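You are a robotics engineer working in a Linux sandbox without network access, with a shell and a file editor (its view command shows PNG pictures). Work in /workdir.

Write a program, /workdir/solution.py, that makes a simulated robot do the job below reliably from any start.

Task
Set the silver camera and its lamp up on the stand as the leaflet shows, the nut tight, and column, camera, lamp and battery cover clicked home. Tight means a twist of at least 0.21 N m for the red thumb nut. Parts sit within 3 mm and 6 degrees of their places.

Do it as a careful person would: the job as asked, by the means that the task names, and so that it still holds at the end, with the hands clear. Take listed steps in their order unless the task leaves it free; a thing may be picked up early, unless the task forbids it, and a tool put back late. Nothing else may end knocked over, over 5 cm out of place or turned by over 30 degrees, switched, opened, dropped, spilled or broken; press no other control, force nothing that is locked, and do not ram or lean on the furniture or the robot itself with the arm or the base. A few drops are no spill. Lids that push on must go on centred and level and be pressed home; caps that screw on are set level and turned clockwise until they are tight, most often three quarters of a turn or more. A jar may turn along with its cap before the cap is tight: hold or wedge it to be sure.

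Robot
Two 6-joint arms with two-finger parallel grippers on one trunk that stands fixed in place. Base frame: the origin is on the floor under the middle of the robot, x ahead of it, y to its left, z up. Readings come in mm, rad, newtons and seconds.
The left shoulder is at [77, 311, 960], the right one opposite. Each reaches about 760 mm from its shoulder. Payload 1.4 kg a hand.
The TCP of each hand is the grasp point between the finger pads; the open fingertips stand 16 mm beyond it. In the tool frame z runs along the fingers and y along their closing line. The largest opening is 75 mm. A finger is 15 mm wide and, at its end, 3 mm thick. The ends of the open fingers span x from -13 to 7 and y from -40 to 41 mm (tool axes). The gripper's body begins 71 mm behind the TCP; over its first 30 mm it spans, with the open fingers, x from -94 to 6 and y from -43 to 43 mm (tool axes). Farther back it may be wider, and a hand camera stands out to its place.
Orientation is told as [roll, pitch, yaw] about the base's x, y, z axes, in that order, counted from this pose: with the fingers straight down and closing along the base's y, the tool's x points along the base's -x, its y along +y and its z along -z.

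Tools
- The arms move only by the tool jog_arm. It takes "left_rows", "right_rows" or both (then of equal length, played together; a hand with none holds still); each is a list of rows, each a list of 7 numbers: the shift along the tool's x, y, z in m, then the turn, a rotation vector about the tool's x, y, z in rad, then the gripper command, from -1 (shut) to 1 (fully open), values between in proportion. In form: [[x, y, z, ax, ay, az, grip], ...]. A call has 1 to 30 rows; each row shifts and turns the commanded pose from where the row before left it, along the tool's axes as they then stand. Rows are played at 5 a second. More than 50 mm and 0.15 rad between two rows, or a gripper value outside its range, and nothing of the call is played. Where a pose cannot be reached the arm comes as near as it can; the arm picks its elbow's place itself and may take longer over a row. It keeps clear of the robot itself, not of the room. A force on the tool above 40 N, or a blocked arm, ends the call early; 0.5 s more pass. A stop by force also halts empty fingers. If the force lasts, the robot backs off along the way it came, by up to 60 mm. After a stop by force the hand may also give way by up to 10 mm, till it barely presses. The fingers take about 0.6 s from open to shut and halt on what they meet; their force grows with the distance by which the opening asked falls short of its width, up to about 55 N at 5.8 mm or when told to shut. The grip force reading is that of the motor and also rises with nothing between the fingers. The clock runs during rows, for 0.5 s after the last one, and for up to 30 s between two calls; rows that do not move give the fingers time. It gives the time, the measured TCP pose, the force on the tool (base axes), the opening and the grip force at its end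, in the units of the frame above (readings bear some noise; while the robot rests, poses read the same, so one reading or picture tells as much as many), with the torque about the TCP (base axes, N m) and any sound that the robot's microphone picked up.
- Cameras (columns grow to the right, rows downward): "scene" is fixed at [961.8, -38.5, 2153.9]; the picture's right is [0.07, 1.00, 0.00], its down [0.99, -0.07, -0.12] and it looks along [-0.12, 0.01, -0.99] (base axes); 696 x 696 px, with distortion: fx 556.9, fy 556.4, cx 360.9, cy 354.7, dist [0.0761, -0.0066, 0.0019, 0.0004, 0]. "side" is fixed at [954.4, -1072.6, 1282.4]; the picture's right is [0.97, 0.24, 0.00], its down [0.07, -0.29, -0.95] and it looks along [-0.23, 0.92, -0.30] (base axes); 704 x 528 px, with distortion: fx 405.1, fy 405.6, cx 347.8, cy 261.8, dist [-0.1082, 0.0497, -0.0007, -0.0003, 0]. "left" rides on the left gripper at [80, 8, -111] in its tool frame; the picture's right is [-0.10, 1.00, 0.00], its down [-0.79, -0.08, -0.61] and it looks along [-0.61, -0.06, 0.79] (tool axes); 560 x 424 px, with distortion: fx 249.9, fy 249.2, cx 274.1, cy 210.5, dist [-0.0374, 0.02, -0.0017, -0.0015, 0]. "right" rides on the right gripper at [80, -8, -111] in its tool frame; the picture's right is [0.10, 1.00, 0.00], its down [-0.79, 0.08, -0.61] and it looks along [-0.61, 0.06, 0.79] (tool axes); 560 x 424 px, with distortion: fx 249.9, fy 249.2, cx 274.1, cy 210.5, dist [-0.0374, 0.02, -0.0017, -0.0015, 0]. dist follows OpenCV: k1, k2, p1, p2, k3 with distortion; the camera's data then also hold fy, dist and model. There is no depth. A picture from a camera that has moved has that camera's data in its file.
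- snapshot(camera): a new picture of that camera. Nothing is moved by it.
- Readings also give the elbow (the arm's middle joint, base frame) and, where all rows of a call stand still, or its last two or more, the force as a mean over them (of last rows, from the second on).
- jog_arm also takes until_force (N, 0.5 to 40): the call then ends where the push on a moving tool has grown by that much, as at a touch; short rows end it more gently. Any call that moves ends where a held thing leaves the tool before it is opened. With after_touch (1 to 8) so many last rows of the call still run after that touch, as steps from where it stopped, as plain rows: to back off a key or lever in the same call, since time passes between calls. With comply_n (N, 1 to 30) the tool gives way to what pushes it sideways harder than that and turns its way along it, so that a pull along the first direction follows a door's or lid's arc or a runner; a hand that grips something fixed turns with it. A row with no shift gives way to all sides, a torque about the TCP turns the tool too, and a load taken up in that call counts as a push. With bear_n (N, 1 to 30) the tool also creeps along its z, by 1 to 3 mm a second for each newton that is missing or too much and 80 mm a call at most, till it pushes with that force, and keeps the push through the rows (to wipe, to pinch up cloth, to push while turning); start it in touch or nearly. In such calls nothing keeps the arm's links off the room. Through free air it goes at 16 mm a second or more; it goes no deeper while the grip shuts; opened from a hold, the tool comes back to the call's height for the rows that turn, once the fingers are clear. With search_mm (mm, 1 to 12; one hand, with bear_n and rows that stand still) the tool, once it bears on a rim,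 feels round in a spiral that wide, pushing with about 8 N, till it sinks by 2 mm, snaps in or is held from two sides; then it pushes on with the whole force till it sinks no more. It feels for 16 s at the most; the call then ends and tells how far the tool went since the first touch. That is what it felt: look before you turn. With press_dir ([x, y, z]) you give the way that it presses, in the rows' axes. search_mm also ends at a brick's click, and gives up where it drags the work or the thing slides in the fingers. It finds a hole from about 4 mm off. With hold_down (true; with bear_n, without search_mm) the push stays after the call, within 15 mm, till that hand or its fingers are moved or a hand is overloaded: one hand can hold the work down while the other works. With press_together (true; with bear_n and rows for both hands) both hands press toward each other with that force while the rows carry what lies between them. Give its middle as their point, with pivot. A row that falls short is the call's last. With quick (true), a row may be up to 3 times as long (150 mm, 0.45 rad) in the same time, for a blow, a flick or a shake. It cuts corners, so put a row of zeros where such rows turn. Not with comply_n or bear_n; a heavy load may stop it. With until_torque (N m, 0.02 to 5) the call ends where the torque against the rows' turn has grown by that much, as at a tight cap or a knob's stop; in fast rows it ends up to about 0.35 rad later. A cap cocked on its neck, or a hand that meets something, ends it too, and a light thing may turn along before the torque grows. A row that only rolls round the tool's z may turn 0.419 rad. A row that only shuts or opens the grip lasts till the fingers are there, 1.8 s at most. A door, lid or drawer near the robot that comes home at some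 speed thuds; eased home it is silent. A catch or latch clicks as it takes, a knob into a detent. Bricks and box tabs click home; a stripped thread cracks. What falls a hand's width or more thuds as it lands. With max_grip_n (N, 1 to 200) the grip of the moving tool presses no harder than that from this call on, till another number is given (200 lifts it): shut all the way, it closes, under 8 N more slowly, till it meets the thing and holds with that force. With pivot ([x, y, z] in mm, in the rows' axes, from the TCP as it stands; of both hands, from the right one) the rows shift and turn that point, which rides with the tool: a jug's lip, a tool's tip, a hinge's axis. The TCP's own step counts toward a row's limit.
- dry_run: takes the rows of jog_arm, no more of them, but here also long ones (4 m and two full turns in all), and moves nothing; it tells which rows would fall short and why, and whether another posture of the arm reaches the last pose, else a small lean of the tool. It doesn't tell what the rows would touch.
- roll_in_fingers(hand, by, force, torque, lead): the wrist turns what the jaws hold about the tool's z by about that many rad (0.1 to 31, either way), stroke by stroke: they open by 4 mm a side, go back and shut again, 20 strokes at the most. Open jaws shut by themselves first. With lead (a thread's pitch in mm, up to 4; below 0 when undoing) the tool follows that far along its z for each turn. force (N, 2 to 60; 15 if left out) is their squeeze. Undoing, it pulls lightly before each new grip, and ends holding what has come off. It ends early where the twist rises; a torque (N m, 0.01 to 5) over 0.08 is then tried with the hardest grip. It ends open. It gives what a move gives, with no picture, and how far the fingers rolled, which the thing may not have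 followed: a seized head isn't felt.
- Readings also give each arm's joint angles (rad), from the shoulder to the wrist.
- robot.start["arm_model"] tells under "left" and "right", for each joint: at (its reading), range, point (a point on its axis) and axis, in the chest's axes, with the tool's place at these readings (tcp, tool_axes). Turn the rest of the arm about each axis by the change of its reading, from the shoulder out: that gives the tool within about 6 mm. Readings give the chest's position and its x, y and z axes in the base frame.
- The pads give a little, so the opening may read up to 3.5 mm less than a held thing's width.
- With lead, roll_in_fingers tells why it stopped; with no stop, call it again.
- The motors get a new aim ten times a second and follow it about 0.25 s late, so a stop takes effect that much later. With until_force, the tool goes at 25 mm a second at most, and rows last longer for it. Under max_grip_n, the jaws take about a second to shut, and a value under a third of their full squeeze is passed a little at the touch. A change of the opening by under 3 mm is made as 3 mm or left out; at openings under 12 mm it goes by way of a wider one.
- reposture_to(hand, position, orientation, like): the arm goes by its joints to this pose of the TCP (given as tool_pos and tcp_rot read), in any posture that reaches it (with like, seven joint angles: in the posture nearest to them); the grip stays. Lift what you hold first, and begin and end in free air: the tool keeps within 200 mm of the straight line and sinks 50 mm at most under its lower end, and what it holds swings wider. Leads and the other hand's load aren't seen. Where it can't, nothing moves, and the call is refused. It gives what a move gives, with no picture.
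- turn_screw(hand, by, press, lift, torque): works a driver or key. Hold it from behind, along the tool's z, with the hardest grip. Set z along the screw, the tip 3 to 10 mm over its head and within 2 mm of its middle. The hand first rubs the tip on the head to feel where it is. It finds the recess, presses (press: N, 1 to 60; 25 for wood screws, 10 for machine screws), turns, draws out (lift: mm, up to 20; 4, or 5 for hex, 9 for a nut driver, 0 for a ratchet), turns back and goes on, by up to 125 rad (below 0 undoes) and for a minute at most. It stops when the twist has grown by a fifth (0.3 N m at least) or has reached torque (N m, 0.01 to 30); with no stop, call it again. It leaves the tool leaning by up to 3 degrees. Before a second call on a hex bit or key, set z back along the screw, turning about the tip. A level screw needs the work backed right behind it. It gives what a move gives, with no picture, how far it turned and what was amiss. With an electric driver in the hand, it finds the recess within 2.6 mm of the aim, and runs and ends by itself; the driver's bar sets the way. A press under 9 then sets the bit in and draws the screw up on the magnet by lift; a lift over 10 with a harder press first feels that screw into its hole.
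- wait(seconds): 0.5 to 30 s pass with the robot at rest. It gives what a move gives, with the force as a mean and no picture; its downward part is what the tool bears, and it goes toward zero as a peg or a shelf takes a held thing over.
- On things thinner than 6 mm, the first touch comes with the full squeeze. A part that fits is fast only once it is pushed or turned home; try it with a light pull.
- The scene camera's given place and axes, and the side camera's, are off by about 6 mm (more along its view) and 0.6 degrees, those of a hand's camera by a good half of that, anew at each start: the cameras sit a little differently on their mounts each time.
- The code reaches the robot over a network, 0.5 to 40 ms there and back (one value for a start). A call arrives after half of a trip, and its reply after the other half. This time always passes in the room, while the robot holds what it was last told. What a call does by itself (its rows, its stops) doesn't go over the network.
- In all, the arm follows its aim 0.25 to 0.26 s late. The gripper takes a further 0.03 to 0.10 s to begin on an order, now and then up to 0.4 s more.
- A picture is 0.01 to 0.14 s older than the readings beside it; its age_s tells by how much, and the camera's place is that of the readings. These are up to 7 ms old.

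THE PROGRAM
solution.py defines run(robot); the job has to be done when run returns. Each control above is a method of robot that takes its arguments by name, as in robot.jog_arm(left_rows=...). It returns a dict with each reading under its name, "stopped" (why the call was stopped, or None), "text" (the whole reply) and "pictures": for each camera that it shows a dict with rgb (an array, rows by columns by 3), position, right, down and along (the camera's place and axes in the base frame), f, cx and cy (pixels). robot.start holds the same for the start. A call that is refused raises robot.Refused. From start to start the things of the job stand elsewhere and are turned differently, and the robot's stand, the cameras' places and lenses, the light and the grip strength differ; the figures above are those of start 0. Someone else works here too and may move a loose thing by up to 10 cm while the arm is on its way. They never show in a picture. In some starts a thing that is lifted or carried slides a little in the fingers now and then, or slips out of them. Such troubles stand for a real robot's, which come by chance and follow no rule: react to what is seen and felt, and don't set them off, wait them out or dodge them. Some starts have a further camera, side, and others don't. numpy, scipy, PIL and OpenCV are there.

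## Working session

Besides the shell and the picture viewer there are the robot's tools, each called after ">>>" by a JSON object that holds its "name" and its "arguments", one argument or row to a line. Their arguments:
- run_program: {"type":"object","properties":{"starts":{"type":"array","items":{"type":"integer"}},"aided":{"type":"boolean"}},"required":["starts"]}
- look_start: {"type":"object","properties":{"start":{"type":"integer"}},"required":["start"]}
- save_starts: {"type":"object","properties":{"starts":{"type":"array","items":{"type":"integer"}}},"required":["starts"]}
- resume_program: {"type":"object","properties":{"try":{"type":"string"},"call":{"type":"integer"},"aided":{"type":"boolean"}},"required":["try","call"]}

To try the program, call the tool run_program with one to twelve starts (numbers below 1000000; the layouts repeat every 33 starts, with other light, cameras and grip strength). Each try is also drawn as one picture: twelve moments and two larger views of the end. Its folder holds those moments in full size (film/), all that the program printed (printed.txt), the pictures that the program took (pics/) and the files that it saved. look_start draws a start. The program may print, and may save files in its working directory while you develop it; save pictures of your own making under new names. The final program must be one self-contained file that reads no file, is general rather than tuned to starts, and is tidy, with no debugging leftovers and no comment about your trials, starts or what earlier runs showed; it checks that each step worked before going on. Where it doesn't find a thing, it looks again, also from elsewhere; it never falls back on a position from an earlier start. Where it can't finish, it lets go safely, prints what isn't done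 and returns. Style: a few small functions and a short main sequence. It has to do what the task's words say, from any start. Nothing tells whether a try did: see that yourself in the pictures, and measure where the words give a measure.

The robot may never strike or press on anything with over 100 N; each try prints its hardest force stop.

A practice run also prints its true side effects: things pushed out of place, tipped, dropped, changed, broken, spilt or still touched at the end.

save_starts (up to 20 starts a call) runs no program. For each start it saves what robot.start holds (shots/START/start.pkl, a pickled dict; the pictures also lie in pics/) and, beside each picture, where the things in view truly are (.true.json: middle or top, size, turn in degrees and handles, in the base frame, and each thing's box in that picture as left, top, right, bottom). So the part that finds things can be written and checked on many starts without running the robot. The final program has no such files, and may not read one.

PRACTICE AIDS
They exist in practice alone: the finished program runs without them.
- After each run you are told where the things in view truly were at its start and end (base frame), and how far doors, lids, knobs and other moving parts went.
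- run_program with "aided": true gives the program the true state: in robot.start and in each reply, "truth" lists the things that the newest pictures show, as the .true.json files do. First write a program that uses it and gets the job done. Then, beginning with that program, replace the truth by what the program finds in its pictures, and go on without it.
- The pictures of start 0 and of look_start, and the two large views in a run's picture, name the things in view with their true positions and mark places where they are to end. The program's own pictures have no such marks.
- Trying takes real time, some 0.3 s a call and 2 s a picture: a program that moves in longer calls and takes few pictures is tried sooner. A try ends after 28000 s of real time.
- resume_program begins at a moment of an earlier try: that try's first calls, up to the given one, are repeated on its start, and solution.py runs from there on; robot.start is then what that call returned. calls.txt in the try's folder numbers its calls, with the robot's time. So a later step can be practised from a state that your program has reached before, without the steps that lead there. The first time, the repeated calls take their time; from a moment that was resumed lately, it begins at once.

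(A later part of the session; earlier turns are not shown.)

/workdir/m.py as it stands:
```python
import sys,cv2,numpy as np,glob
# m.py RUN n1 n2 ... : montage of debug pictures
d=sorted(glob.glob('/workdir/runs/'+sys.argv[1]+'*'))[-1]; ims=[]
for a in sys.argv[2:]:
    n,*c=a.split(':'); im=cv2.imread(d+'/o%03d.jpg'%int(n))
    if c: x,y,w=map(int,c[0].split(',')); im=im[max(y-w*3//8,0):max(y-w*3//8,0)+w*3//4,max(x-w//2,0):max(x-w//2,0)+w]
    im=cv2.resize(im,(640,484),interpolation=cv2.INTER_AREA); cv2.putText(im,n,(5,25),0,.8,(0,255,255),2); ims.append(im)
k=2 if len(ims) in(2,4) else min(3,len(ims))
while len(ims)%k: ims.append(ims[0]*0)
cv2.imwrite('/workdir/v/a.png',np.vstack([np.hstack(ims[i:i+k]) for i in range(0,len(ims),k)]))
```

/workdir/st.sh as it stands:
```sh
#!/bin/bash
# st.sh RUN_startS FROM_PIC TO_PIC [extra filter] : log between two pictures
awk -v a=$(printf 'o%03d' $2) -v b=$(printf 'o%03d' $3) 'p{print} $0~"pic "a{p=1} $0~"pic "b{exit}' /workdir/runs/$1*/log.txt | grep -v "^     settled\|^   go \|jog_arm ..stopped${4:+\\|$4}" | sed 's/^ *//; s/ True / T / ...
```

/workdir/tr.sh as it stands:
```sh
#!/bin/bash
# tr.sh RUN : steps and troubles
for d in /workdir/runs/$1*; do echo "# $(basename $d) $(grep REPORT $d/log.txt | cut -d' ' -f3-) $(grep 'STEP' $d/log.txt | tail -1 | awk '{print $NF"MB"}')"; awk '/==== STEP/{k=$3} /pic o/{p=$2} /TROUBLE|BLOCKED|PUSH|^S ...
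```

>>> {"name": "run_program", "arguments": {
  "starts": [92,93,95,96,97,98]
}}

```text
start 92: the program ran to its end; ended at 2071 s after 1250 calls; force stops 0; side effects: none; picture: runs/062_start92/film.png
truly, at the start (base frame, mm): photo stand foot middle [517.0, -10.0, 782.0], turned -100.0 degrees; camera bracket middle [402.0, -19.0, 782.0], turned -88.0 degrees; green battery middle [348.0, -301.0, 785.0], turned 122.0 degrees; green battery middle [584.0, -293.0, 785.0], turned 122.0 degrees; amber filter middle [393.0, -195.0, 807.0], turned -91.0 degrees; white diffuser middle [395.0, -285.0, 816.0], turned -91.0 degrees; square column middle [474.0, -180.0, 831.0], turned -91.0 degrees; red thumb nut middle [350.0, 317.0, 768.0], turned -133.0 degrees; silver camera middle [556.0, 170.0, 782.0], turned 89.0 degrees; black photo lamp middle [459.0, 157.0, 784.0], turned 121.0 degrees; blue battery cover middle [366.0, 174.0, 766.0], turned -75.0 degrees; camera parts holder middle [429.0, -240.0, 771.0], turned -91.0 degrees; bracket rest middle [402.0, -19.0, 767.0], turned -88.0 degrees; photo stand leaflet middle [605.0, 478.0, 893.0], turned -48.0 degrees
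truly, at the end (base frame, mm): photo stand foot middle [516.0, -10.0, 782.0], turned -100.0 degrees; camera bracket middle [516.0, -10.0, 891.0], turned -100.0 degrees; green battery middle [503.0, -84.0, 944.0], turned 158.0 degrees; green battery middle [509.0, -55.0, 944.0], turned -180.0 degrees; amber filter middle [486.0, -66.0, 938.0], turned -100.0 degrees; white diffuser middle [478.0, -65.0, 946.0], turned -100.0 degrees; square column middle [516.0, -10.0, 837.0], turned -100.0 degrees; red thumb nut middle [516.0, -10.0, 900.0], turned 163.0 degrees; silver camera middle [521.0, 58.0, 921.0], turned -100.0 degrees; black photo lamp middle [497.0, -68.0, 926.0], turned -100.0 degrees; blue battery cover middle [506.0, -69.0, 968.0], turned -100.0 degrees; camera parts holder middle [429.0, -240.0, 771.0], turned -90.0 degrees; blue washing bowl middle [540.0, -480.0, 801.0], turned 0.0 degrees; photo stand leaflet middle [605.0, 478.0, 893.0], turned -48.0 degrees
Trouble: the bracket does not go in.
Trouble: the bracket has slid in the fingers.
Trouble: the bracket cannot be brought to its place as it lay.
Trouble: the fingers missed the nut.

start 93: the program ran to its end; ended at 1854 s after 1076 calls; force stops 0; side effects: none; picture: runs/062_start93/film.png
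truly, at the start (base frame, mm): photo stand foot middle [534.0, -15.0, 782.0], turned -81.0 degrees; camera bracket middle [368.0, 16.0, 782.0], turned -93.0 degrees; green battery middle [515.0, -343.0, 785.0], turned -153.0 degrees; green battery middle [592.0, -289.0, 785.0], turned -6.0 degrees; amber filter middle [405.0, -180.0, 807.0], turned -90.0 degrees; white diffuser middle [408.0, -270.0, 816.0], turned -90.0 degrees; square column middle [486.0, -165.0, 831.0], turned -90.0 degrees; red thumb nut middle [358.0, 192.0, 768.0], turned -137.0 degrees; silver camera middle [532.0, 168.0, 782.0], turned 1.0 degrees; black photo lamp middle [435.0, 233.0, 795.0], turned -101.0 degrees; blue battery cover middle [354.0, 363.0, 766.0], turned 96.0 degrees; photo stand leaflet middle [605.0, 478.0, 893.0], turned -48.0 degrees; blue washing bowl middle [540.0, -480.0, 801.0], turned 0.0 degrees; camera parts holder middle [441.0, -225.0, 771.0], turned -90.0 degrees
truly, at the end (base frame, mm): photo stand foot middle [533.0, -15.0, 782.0], turned -81.0 degrees; camera bracket middle [533.0, -15.0, 891.0], turned -82.0 degrees; green battery middle [539.0, -60.0, 944.0], turned 66.0 degrees; amber filter middle [522.0, -78.0, 938.0], turned -81.0 degrees; white diffuser middle [514.0, -79.0, 946.0], turned -81.0 degrees; square column middle [533.0, -15.0, 837.0], turned -81.0 degrees; red thumb nut middle [533.0, -15.0, 900.0], turned 95.0 degrees; silver camera middle [517.0, 51.0, 921.0], turned -82.0 degrees; black photo lamp middle [533.0, -76.0, 926.0], turned -81.0 degrees; blue battery cover middle [542.0, -75.0, 968.0], turned -81.0 degrees; camera parts holder middle [441.0, -225.0, 771.0], turned -90.0 degrees; blue washing bowl middle [540.0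, -480.0, 801.0], turned 0.0 degrees; photo stand leaflet middle [605.0, 478.0, 893.0], turned -48.0 degrees; bracket rest middle [368.0, 16.0, 767.0], turned -93.0 degrees
Trouble: the fingers do not get round the nut.

start 95: the program ran to its end; ended at 1912 s after 1143 calls; force stops 0; side effects: none; picture: runs/062_start95/film.png
truly, at the start (base frame, mm): photo stand foot middle [542.0, -29.0, 782.0], turned -91.0 degrees; camera bracket middle [441.0, -40.0, 782.0], turned -90.0 degrees; green battery middle [386.0, -214.0, 785.0], turned 74.0 degrees; green battery middle [616.0, -226.0, 785.0], turned 78.0 degrees; amber filter middle [464.0, -245.0, 807.0], turned -95.0 degrees; white diffuser middle [459.0, -335.0, 816.0], turned -95.0 degrees; square column middle [546.0, -238.0, 831.0], turned -95.0 degrees; red thumb nut middle [441.0, 95.0, 768.0], turned -90.0 degrees; silver camera middle [634.0, 150.0, 790.0], turned -90.0 degrees; black photo lamp middle [413.0, 164.0, 784.0], turned 21.0 degrees; blue battery cover middle [521.0, 142.0, 766.0], turned 89.0 degrees; photo stand leaflet middle [655.0, 428.0, 893.0], turned -48.0 degrees; camera parts holder middle [496.0, -293.0, 771.0], turned -95.0 degrees; blue washing bowl middle [590.0, -530.0, 801.0], turned 0.0 degrees
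truly, at the end (base frame, mm): photo stand foot middle [541.0, -30.0, 782.0], turned -91.0 degrees; camera bracket middle [541.0, -30.0, 891.0], turned -92.0 degrees; green battery middle [540.0, -74.0, 944.0], turned -176.0 degrees; green battery middle [539.0, -105.0, 944.0], turned 67.0 degrees; amber filter middle [519.0, -89.0, 938.0], turned -92.0 degrees; white diffuser middle [511.0, -88.0, 946.0], turned -92.0 degrees; square column middle [541.0, -30.0, 837.0], turned -91.0 degrees; red thumb nut middle [541.0, -30.0, 900.0], turned -148.0 degrees; silver camera middle [536.0, 39.0, 921.0], turned -91.0 degrees; black photo lamp middle [531.0, -89.0, 926.0], turned -92.0 degrees; blue battery cover middle [540.0, -90.0, 968.0], turned 88.0 degrees; camera parts holder middle [496.0, -293.0, 771.0], turned -95.0 degrees; photo stand leaflet middle [655.0, 428.0, 893.0], turned -48.0 degrees
Trouble: the fingers missed the nut.
Trouble: the fingers missed the nut.
Trouble: the lamp is not seen where it was.
Trouble: the cover is not home.

start 96: the program ran to its end; ended at 1710 s after 966 calls; force stops 0; side effects: none; picture: runs/062_start96/film.png
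truly, at the start (base frame, mm): photo stand foot middle [522.0, 14.0, 782.0], turned -93.0 degrees; camera bracket middle [379.0, 3.0, 782.0], turned -82.0 degrees; green battery middle [547.0, -333.0, 785.0], turned 70.0 degrees; green battery middle [536.0, -123.0, 785.0], turned 102.0 degrees; amber filter middle [380.0, -177.0, 807.0], turned -88.0 degrees; white diffuser middle [387.0, -267.0, 816.0], turned -88.0 degrees; square column middle [461.0, -159.0, 831.0], turned -88.0 degrees; red thumb nut middle [392.0, 157.0, 768.0], turned 45.0 degrees; silver camera middle [568.0, 188.0, 790.0], turned -86.0 degrees; black photo lamp middle [425.0, 237.0, 795.0], turned -87.0 degrees; blue battery cover middle [337.0, 175.0, 766.0], turned -94.0 degrees; camera parts holder middle [418.0, -221.0, 771.0], turned -88.0 degrees; bracket rest middle [379.0, 3.0, 767.0], turned -82.0 degrees; blue washing bowl middle [540.0, -480.0, 801.0], turned 0.0 degrees; glass cake dome middle [770.0, -130.0, 862.0], turned 0.0 degrees
truly, at the end (base frame, mm): photo stand foot middle [521.0, 14.0, 782.0], turned -93.0 degrees; camera bracket middle [521.0, 14.0, 891.0], turned -91.0 degrees; green battery middle [519.0, -61.0, 944.0], turned 160.0 degrees; green battery middle [520.0, -31.0, 944.0], turned 10.0 degrees; amber filter middle [500.0, -46.0, 938.0], turned -91.0 degrees; white diffuser middle [492.0, -46.0, 946.0], turned -91.0 degrees; square column middle [521.0, 14.0, 837.0], turned -93.0 degrees; red thumb nut middle [521.0, 14.0, 900.0], turned -21.0 degrees; silver camera middle [516.0, 82.0, 921.0], turned -92.0 degrees; black photo lamp middle [511.0, -46.0, 926.0], turned -91.0 degrees; blue battery cover middle [520.0, -46.0, 968.0], turned -91.0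 degrees; camera parts holder middle [418.0, -220.0, 771.0], turned -88.0 degrees; photo stand leaflet middle [605.0, 478.0, 893.0], turned -48.0 degrees; blue washing bowl middle [540.0, -480.0, 801.0], turned 0.0 degrees

start 97: the program ran to its end; ended at 1621 s after 1022 calls; force stops 0; side effects: none; picture: runs/062_start97/film.png
truly, at the start (base frame, mm): photo stand foot middle [522.0, -12.0, 782.0], turned -102.0 degrees; camera bracket middle [382.0, 40.0, 782.0], turned -104.0 degrees; green battery middle [350.0, -327.0, 785.0], turned 10.0 degrees; green battery middle [565.0, -343.0, 785.0], turned 158.0 degrees; amber filter middle [405.0, -180.0, 807.0], turned -90.0 degrees; white diffuser middle [408.0, -270.0, 816.0], turned -90.0 degrees; square column middle [486.0, -165.0, 831.0], turned -90.0 degrees; red thumb nut middle [492.0, 147.0, 768.0], turned -28.0 degrees; silver camera middle [584.0, 171.0, 790.0], turned -85.0 degrees; black photo lamp middle [459.0, 234.0, 795.0], turned -75.0 degrees; blue battery cover middle [386.0, 198.0, 766.0], turned 71.0 degrees; photo stand leaflet middle [605.0, 478.0, 893.0], turned -48.0 degrees; blue washing bowl middle [540.0, -480.0, 801.0], turned 0.0 degrees; camera parts holder middle [441.0, -225.0, 771.0], turned -90.0 degrees
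truly, at the end (base frame, mm): photo stand foot middle [522.0, -12.0, 782.0], turned -102.0 degrees; camera bracket middle [522.0, -12.0, 891.0], turned -103.0 degrees; green battery middle [505.0, -86.0, 944.0], turned 0.0 degrees; green battery middle [512.0, -57.0, 944.0], turned -114.0 degrees; amber filter middle [489.0, -67.0, 938.0], turned -103.0 degrees; white diffuser middle [481.0, -65.0, 946.0], turned -103.0 degrees; square column middle [522.0, -12.0, 837.0], turned -102.0 degrees; red thumb nut middle [522.0, -12.0, 900.0], turned -94.0 degrees; silver camera middle [529.0, 56.0, 921.0], turned -103.0 degrees; black photo lamp middle [500.0, -69.0, 926.0], turned -103.0 degrees; blue battery cover middle [508.0, -71.0, 968.0], turned 77.0 degrees; camera parts holder middle [441.0, -225.0, 771.0], turned -90.0 degrees; blue washing bowl middle [540.0, -480.0, 801.0], turned 0.0 degrees; photo stand leaflet middle [605.0, 478.0, 893.0], turned -48.0 degrees; bracket rest middle [382.0, 40.0, 767.0], turned -104.0 degrees
Trouble: the filter does not go in.

start 98: the program ran to its end; ended at 1805 s after 1026 calls; force stops 0; side effects: none; picture: runs/062_start98/film.png
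truly, at the start (base frame, mm): photo stand foot middle [506.0, -58.0, 782.0], turned -91.0 degrees; camera bracket middle [391.0, -40.0, 782.0], turned -90.0 degrees; green battery middle [590.0, -81.0, 785.0], turned 62.0 degrees; green battery middle [356.0, -176.0, 785.0], turned -15.0 degrees; amber filter middle [461.0, -239.0, 807.0], turned -97.0 degrees; white diffuser middle [454.0, -328.0, 816.0], turned -97.0 degrees; square column middle [544.0, -234.0, 831.0], turned -97.0 degrees; red thumb nut middle [378.0, 121.0, 768.0], turned 156.0 degrees; silver camera middle [559.0, 120.0, 782.0], turned 74.0 degrees; black photo lamp middle [457.0, 150.0, 784.0], turned -172.0 degrees; blue battery cover middle [368.0, 235.0, 766.0], turned -111.0 degrees; bracket rest middle [391.0, -40.0, 767.0], turned -90.0 degrees; camera parts holder middle [492.0, -288.0, 771.0], turned -97.0 degrees
truly, at the end (base frame, mm): photo stand foot middle [505.0, -58.0, 782.0], turned -91.0 degrees; camera bracket middle [505.0, -58.0, 891.0], turned -89.0 degrees; green battery middle [507.0, -133.0, 944.0], turned -24.0 degrees; green battery middle [506.0, -103.0, 944.0], turned -83.0 degrees; amber filter middle [486.0, -119.0, 938.0], turned -89.0 degrees; white diffuser middle [478.0, -119.0, 946.0], turned -89.0 degrees; square column middle [505.0, -58.0, 837.0], turned -91.0 degrees; red thumb nut middle [505.0, -58.0, 900.0], turned 62.0 degrees; silver camera middle [497.0, 10.0, 921.0], turned -90.0 degrees; black photo lamp middle [498.0, -118.0, 926.0], turned -89.0 degrees; blue battery cover middle [507.0, -118.0, 968.0], turned -89.0 degrees; camera parts holder middle [492.0, -288.0, 771.0], turned -97.0 degrees; photo stand leaflet middle [605.0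, 428.0, 893.0], turned -48.0 degrees; blue washing bowl middle [540.0, -530.0, 801.0], turned 0.0 degrees; bracket rest middle [391.0, -40.0, 767.0], turned -90.0 degrees
Trouble: the camera cannot be brought to its place as it lay.
Trouble: the camera cannot be brought to its place as it lay.
```

```bash
cd /workdir && N=10 ./tr.sh 062; for s in 92 95 93; do echo "#$s"; grep -B9 "TROUBLE the fingers" runs/062_start$s/log.txt | grep -v "fit \|group\|jog_arm" | cut -c1-170; done
```

```text
# 062_start92 off [-0. -7.] calls 48 pics 11 754MB
  s1 o047 bracket does not go in call 254
  s1 o056 bracket has slid in the fingers call 299
  s1 o062 PUSH bracket []
  s1 o062 bracket cannot be brought to its place as it lay call 320
  s3 o109 fingers missed the nut call 752
  s10 o194 END call 1250 02:23:20
# 062_start93 off [  3. -10.] calls 60 pics 15 735MB
  s2 o043 STOP None ["left hand out of reach, approached as far as the arm can: row 11 (row 11: the 
  s3 o069 fingers do not get round the nut call 451
  s10 o164 END call 1075 02:22:33
# 062_start95 off [4. 7.] calls 46 pics 10 641MB
  s3 o068 fingers missed the nut call 556
  s3 o072 fingers missed the nut call 585
  s4 o077 lamp is not seen where it was call 620
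  s7 o129 STOP stopped in row 11 (right hand): the arm was blocked (hand on something outside); the 
  s7 o131 STOP stopped in row 12 (right hand): the arm was blocked (hand on something outside); the 
  s7 o133 cover is not home call 928
  s10 o176 END call 1143 02:20:23
# 062_start96 off [11. 14.] camera(56,1) calls 61 pics 16 752MB
  s10 o148 END call 965 02:18:51
# 062_start97 off [ 10. -14.] holder(5,1) battery(7,0) battery2(5,1) diffuser(5,2) calls 45 pics 10 632MB
  s8 o113 filter does not go in call 810
  s10 o148 END call 1022 02:16:49
# 062_start98 off [-5. 10.] calls 41 pics 8 599MB
  s10 o131 PUSH camera [('-7.8', [31.0, -9.0, 0.0]), ('-7.6', [-9.0, -31.0, 0.0]), ('-6.9', [31.0, -9
  s10 o133 camera cannot be brought to its place as it lay call 891
  s10 o136 PUSH camera [('-7.4', [-4.0, -32.0, 0.0]), ('-6.9', [49.0, -6.0, 0.0]), ('-6.5', [32.0, -4
  s10 o138 camera cannot be brought to its place as it lay call 916
  s10 o159 END call 1026 02:18:34
#92
     settled 3 [-5.3 -2.1 -2.0 -0.2 -0.9 -0.7] q [33.9 74.9 130.4 57.2 62.0 -99.8] lead [0.4 0.5 -35.6 28.7 -7.5 -15.8] [-2.4 0.2 -1.6 0.0 -0.0 -0.0]
   gripped nut 35.9 30.4 [-2.8 -0.9 0.8]
  watch 891 seen 1.00 across 1.00 [-104.8 -97.8 18.3]
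   go right 28 [11, 42, 6]
  pic o109 call 752
  seated nut [True] [-0.3 0.1 -5.0 0.2 -0.1 -0.3]
TROUBLE the fingers missed the nut call 752
#95
  watch 811 seen 1.00 across 0.98 [-67.2 147.7 10.0]
   go left 40 [54, 16]
  pic o068 call 556
  seated nut [True] [-0.1 0.1 -5.1 0.2 -0.1 -0.0]
TROUBLE the fingers missed the nut call 556
--
     settled 3 [0.4 0.4 -0.7 -0.5 -0.6 0.3]
   gripped nut 35.2 25.9 [2.6 0.5 0.6]
  watch 966 seen 1.00 across 0.98 [-77.5 -131.2 24.7]
   go right 28 [28, 49]
  pic o072 call 585
  seated nut [True] [-0.0 -0.2 -5.2 0.2 -0.3 0.2]
TROUBLE the fingers missed the nut call 585
#93
  watch 871 seen 1.00 across 1.00 [-120.2 85.6 -28.9]
   go left 22 [33, 38]
  pic o069 call 451
  seated nut [True] [-0.0 -0.3 -2.2 -0.0 0.0 -0.1]
TROUBLE the fingers do not get round the nut call 451
```

```bash
cd /workdir && for s in 92 95 93; do echo "#$s"; awk '/STEP 3/{p=1} /STEP 4/{p=0} p' runs/062_start$s/log.txt | grep "gripped\|stroke\|settled.*lead\|TROUB" | cut -c1-200 | sed 's/0\.0\([0-9]\)[0-9]/.\1/g; s/-\.0/0/g; s/  */ /g' | tail -$([ $s = 93 ] && echo 40 || echo 12) | head -12; done; rm -f v/a.png; python m.py 062_start92 108:560,560,600 109;  cp v/a.png v/b.png; python m.py 062_start95 67:560,560,600 71:560,560,600; python -c "
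import cv2,numpy as np
cv2.imwrite('v/a.png',np.vstack([cv2.imread('v/b.png'),cv2.imread('v/a.png')]))"
```

```text
#92
 gripped nut 28.9 30.8 [-1.1 -0.6 -0.6]
 stroke 19 [0 0 0 .0 .0] 30.5 [0.1 0.6 -0.7]
 gripped nut 28.5 26.1 [-1.3 -0.4 0.3]
 stroke 20 [.0 .0 .0 0 .0] 26.3 [-0.3 1.1 -2.5]
 settled 3 [-5.3 -2.1 -2.0 -0.2 -0.9 -0.7] q [33.9 74.9 130.4 57.2 62.0 -99.8] lead [0.4 0.5 -35.6 28.7 -7.5 -15.8] [-2.4 0.2 -1.6 0.0 -0.0 -0.0]
 gripped nut 35.9 30.4 [-2.8 -0.9 0.8]
TROUBLE the fingers missed the nut call 752
 gripped nut 28.9 29.0 [-0.9 0.2 -0.1]
 stroke 0 [.0 .0 .0 .1 .1 .2 .2 .3] 29.1 [0.1 1.5 -1.9]
 settled 3 [-2.9 -2.9 -1.9 0.2 -0.7 -1.1] q [37.9 75.9 120.4 70.5 76.0 -98.6] lead [-0.6 0.0 -16.7 0.1 0.0 -20.2] [-3.6 -1.3 -1.2 0.0 0.1 -0.0]
 gripped nut 29.2 30.5 [-2.2 -0.8 0.4]
 stroke 1 [.1 .1 .1 .1 .2 .2 .2 .2 .2 .2 .2 .2 .2 .3] 30.2 [3.2 1.2 -0.1]
#95
 gripped nut 28.8 25.5 [-4.0 -0.5 0.4]
 stroke 19 [0 0 0 0 0] 27.8 [0.9 1.0 -1.0]
 gripped nut 29.0 27.1 [-3.0 0.8 0.6]
 stroke 20 [.0 .0 .0 0 .0] 26.8 [2.5 0.8 -1.6]
 gripped nut 28.8 26.5 [2.8 0.2 1.0]
 stroke 21 [.0 .0 .0 .0 .2] 27.5 [3.6 0.5 -0.1]
 gripped nut 35.5 26.6 [0.2 0.5 0.0]
TROUBLE the fingers missed the nut call 556
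 gripped nut 35.2 25.9 [2.6 0.5 0.6]
TROUBLE the fingers missed the nut call 585
 gripped nut 29.0 27.0 [-0.1 2.1 0.5]
 stroke 0 [.3 .5] 27.0 [1.2 -0.5 -1.9]
#93
 gripped nut 28.8 28.3 [-4.1 -1.0 -0.5]
 stroke 4 [0 .0 .0 0 0] 28.6 [-0.4 0.3 -0.5]
 gripped nut 28.5 27.8 [0.8 0.1 0.6]
 stroke 5 [0 .0 .0 .0 .0] 28.2 [-0.2 0.1 -0.4]
 gripped nut 29.1 25.5 [-2.4 1.9 0.2]
 stroke 6 [.0 .0 .0 .0 .0] 26.1 [1.6 0.1 0.4]
 gripped nut 29.1 25.6 [1.2 0.8 -0.1]
 stroke 7 [0 .0 .0 .0 0] 26.2 [1.1 0.3 -0.2]
 gripped nut 28.8 29.6 [-0.7 0.4 -0.7]
 stroke 8 [.0 .0 0 0 .0] 30.3 [2.9 0.4 0.2]
 gripped nut 28.8 29.3 [0.2 -0.6 0.9]
 stroke 9 [.0 .0 .0 .0 0] 29.1 [0.5 0.2 0.2]
```

View /workdir/v/a.png

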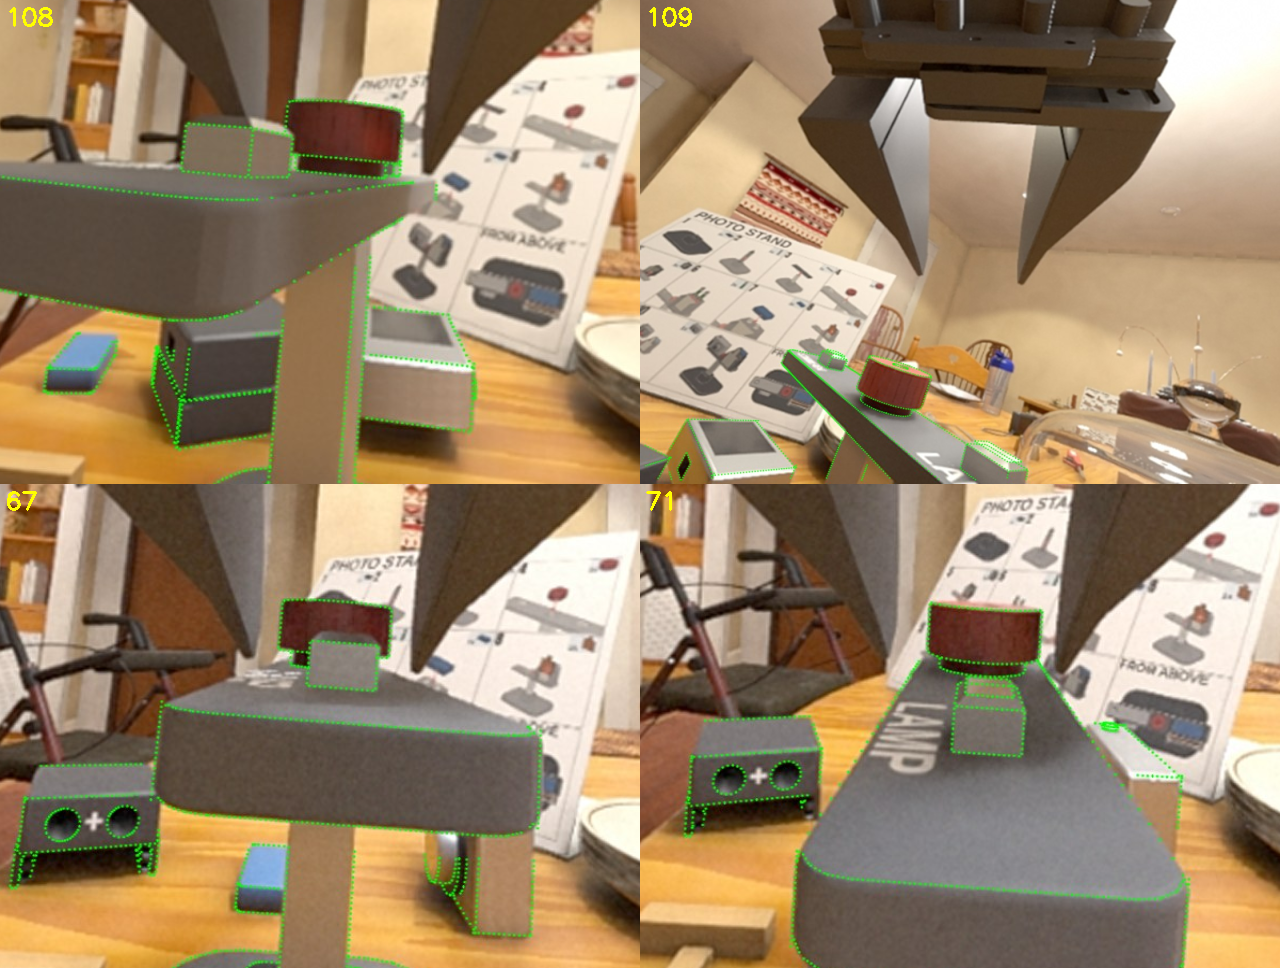

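```bash
cd /workdir && W=170 ./st.sh 062_start93 67 69 "fit " | head; grep -B12 "TROUBLE the fingers do" runs/062_start93/log.txt | grep settled | cut -c1-200; echo; W=100 ./st.sh 062_start92 30 63 "fit \|group\|lower" | grep -v "^pic" | head -90
```

```text
gripped nut 29.1 31.1 [0 -0.3 -0.3]
stroke 11 [0 0 0 0 0] 31.1 [0.9 0.1 0.4]
group bracket q 0.55 n 732 s 0.3 [0.1 -0.1 0 0 0 0]
pic o068 call 442
watch 871 seen 1.00 across 1.00 [-120.2 85.6 -28.9]
pic o069 call 451
     settled 3 [6.6 3.4 1.7 -0.2 0.2 0.3] q [35.0 66.5 141.8 31.4 72.1 -79.4] lead [-1.1 0.9 -9.8 -3.3 -4.9 11.0] [-2.5 -0.3 -1.4 0.0 -0.0 0.0]

lined 39 [0.1 0.2 40.1 0.2 0 -0.1] [1.8 0.9 1.1]
lined 30.036251777670863 [-0.4 0.6 31.0 0.4 -0.1 0] [1.8 1.0 1.2]
lined 20.01812588883543 [0.1 0.7 20 0.1 -0.1 0.1] [1.9 1.0 1.2]
lined 10 [1.9 0.9 20.2 0 -1.5 -0.9] [1.8 0.9 1.0]
lined 10 [0.9 1.3 20.5 -0.9 -1.5 -0.3] [1.8 0.9 1.0]
lined 10 [1.0 1.5 20.6 -0.7 -1.5 -0.5] [1.8 0.9 1.0]
lined 10 [0 0.6 20.8 1.3 -1.8 0.1] [1.8 1.0 1.1]
lined 10 [1.6 1.4 20.9 0.1 -1.5 -0.4] [1.7 0.9 0.9]
lined 10 [0.7 0.9 21.0 0.1 -0.9 -0.1] [1.8 1.0 1.0]
lined 10 [0 1.3 20.9 0 -1.6 -0.5] [1.8 0.9 1.0]
lined 10 [0.2 0.6 21.0 1.4 -0.9 -0.1] [1.7 0.9 1.1]
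TROUBLE the bracket does not go in call 254
ROUTE bracket 0.00 left 9 [30.5 3.3 3.9] [-0.1 1.0 0]
watch 91 seen 0.67 across 0.78 [84.2 -191.0 109.9]
lined 39 [-0.1 -0.2 39.5 0 -0.1 -0.2] [2.1 0.9 0.5]
lined 24.764197458237277 [-0.1 -0.1 23.5 -0.4 0.4 -0.1] [2.2 0.9 0.8]
lined 10 [0.7 0.7 20.5 0.3 -0.5 -0.1] [2.3 1.1 1.1]
TROUBLE the bracket has slid in the fingers call 299
found bracket 0.43 [469.3 507.4 771.4]
judge bracket 0 best 0 0/0.00 [469.3 507.4 771.4]
found bracket 0.49 [723.9 318.6 778.2] again
judge bracket 4 best 4 100/0.62 95/0.61 90/0.66 [728.8 320.7 789.3]
ROUTE bracket 0.00
PUSH bracket []
TROUBLE the bracket cannot be brought to its place as it lay call 320
found bracket 0.44 [386.3 364.5 776.1]
```

```bash
cd /workdir && grep -A14 -m1 "lined 20.0" runs/062_start92/log.txt | cut -c1-200;  W=140 ./st.sh 062_start92 51 57 | head -40; W=140 ./st.sh 062_start92 62 74 "fit \|group\|lower" | grep -v ^pic| head -14; rm -f v/a.png; python m.py 062_start92 32 33 54 55 56 62
```

```text
  lined 20.01812588883543 [0.1 0.7 20.0 0.1 -0.1 0.1] [1.9 1.0 1.2]
     settled 4 [-0.9 -1.0 -10.4 0.3 1.3 0.3] q [93.9 91.9 183.2 -118.0 241.0 -151.4] lead [1.0 12.7 32.9 113.9 1.2 64.9] [3.5 -2.6 2.2 0.2 -0.1 -0.0]
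   group lamp q 0.63 n 524 s 0.9 [0.4 0.0 -0.3 -0.0 -0.0 -0.0]
   fit column True q 0.70 n 158 s 1.1 [0.035 -0.216 -0.083 0.099 0.040 -0.027]
   fit bracket True q 0.54 n 78 s 1.9 [1.0 -0.2 -0.8 0.3 0.0 -1.7]
  pic o032 call 155
   group foot q 0.70 n 627 s 2.7 [0.3 0.3 -1.0 -0.1 0.0 -0.2]
   fit foot True q 0.73 n 276 s 2.2 [0.1 0.2 -0.8 -0.1 0.1 -0.1]
   fit column True q 0.65 n 238 s 0.9 [0.009 0.101 -0.247 0.020 -0.087 -0.091]
   fit bracket True q 0.67 n 124 s 1.2 [-0.1 -0.5 0.0 -0.1 -0.2 0.3]
  pic o033 call 156
     settled 6 [-2.1 -0.9 -10.1 0.0 1.5 0.9] q [94.0 92.7 181.5 -116.9 242.5 -150.8] lead [-1.0 21.1 42.0 122.4 1.3 70.3] [2.0 -2.6 3.8 0.2 -0.2 -0.0]
  lined 10.0 [1.9 0.9 20.2 -0.0 -1.5 -0.9] [1.8 0.9 1.0]
     settled 4 [-1.4 -1.5 -10.3 -0.6 1.3 1.2] q [93.9 93.5 181.9 -120.1 241.9 -152.5] lead [0.8 13.7 43.4 110.7 11.5 63.8] [2.7 -3.2 3.1 0.2 -0.2 -0.0]
   group lamp q 0.63 n 510 s 1.2 [0.3 0.2 -0.3 -0.1 -0.0 -0.0]
lined 39 [-0.1 -0.2 39.5 0 -0.1 -0.2] [2.1 0.9 0.5]
lined 24.764197458237277 [-0.1 -0.1 23.5 -0.4 0.4 -0.1] [2.2 0.9 0.8]
group foot q 0.60 n 440 s 0.8 [-0.1 0.1 0.1 0 0 0]
fit bracket F q 0.65 n 353 s 7.0 [0.3 8.3 -2.6 -1.6 0.1 -3.8]
fit column T q 0.56 n 133 s 0.3 [0 0 0 0 0 0]
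fit nut F q 0.47 n 9 s 0.1 [0 0.2 0 0 0 0]
pic o052 call 273
group foot q 0.70 n 627 s 1.9 [1.6 -0.2 0 0 0 -0.3]
fit column T q 0.64 n 242 s 0.6 [0 -0.1 0 0 0 0]
fit bracket T q 0.52 n 130 s 2.1 [0 0 -0.6 0.3 -0.5 0.6]
pic o053 call 274
lined 10 [0.7 0.7 20.5 0.3 -0.5 -0.1] [2.3 1.1 1.1]
group foot q 0.61 n 438 s 0.5 [0 0 -0.1 0 0 0]
fit bracket T q 0.63 n 359 s 5.9 [2.5 7.1 -2.6 -1.8 0.2 -4.0]
fit column T q 0.70 n 105 s 0.3 [0 0 0 0 0 0]
pic o054 call 286
group foot q 0.65 n 626 s 3.4 [-2.0 0.1 -1.2 -0.2 0.3 0]
fit foot T q 0.60 n 290 s 2.2 [-1.5 -0.1 -0.7 -0.2 0.2 0.1]
fit column T q 0.60 n 242 s 1.1 [0.2 0.2 -0.1 0 0 0]
fit bracket T q 0.66 n 117 s 0.5 [0.1 0.2 0 0 0 0]
pic o055 call 287
group nut q 0.61 n 254 s 0.7 [0.3 -0.9 0.2 0.2 0.1 -0.3]
fit bracket T q 0.53 n 117 s 0.2 [0 0 0 0 0 0]
pic o056 call 294
TROUBLE the bracket has slid in the fingers call 299
group holder q 0.59 n 445 s 0.3 [-0.5 0.8 -0.7 0.1 0 0]
found bracket 0.43 [469.3 507.4 771.4]
judge bracket 0 best 0 0/0.00 [469.3 507.4 771.4]
found bracket 0.49 [723.9 318.6 778.2] again
pic o057 call 305
judge bracket 4 best 4 100/0.62 95/0.61 90/0.66 [728.8 320.7 789.3]
ROUTE bracket 0.00
PUSH bracket []
TROUBLE the bracket cannot be brought to its place as it lay call 320
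found bracket 0.44 [386.3 364.5 776.1]
judge bracket 2 best 0 275/0.72 255/0.68 224/0.63 [386.5 368.8 779.6]
ROUTE bracket 0.83 left 9 [28.0 3.0 4.5] [-0.1 1.0 0]
at grip 32 [0 -1.2 0.7 0.2 0.2 0.4] [-2.1 -1.2 -0.6]
gripped bracket 8.5 53.0 [-3.4 0.3 0.1]
watch 94 seen 0.67 across 0.77 [75.6 -181.1 93.2]
lined 39 [-0.5 0.3 39.1 0.3 -0.1 0.3] [1.0 0.6 0.9]
lined 24.548248988972944 [-0.2 0.3 23.3 0 0 0.2] [1.1 0.7 1.0]
lined 10 [0.5 0.4 10.5 -0.2 0.2 0.2] [0.4 0.3 0.2]
slide [0.4 0 -0.4 0.1 -0.1 0.1] [0.6 -0.5 1.1]
```

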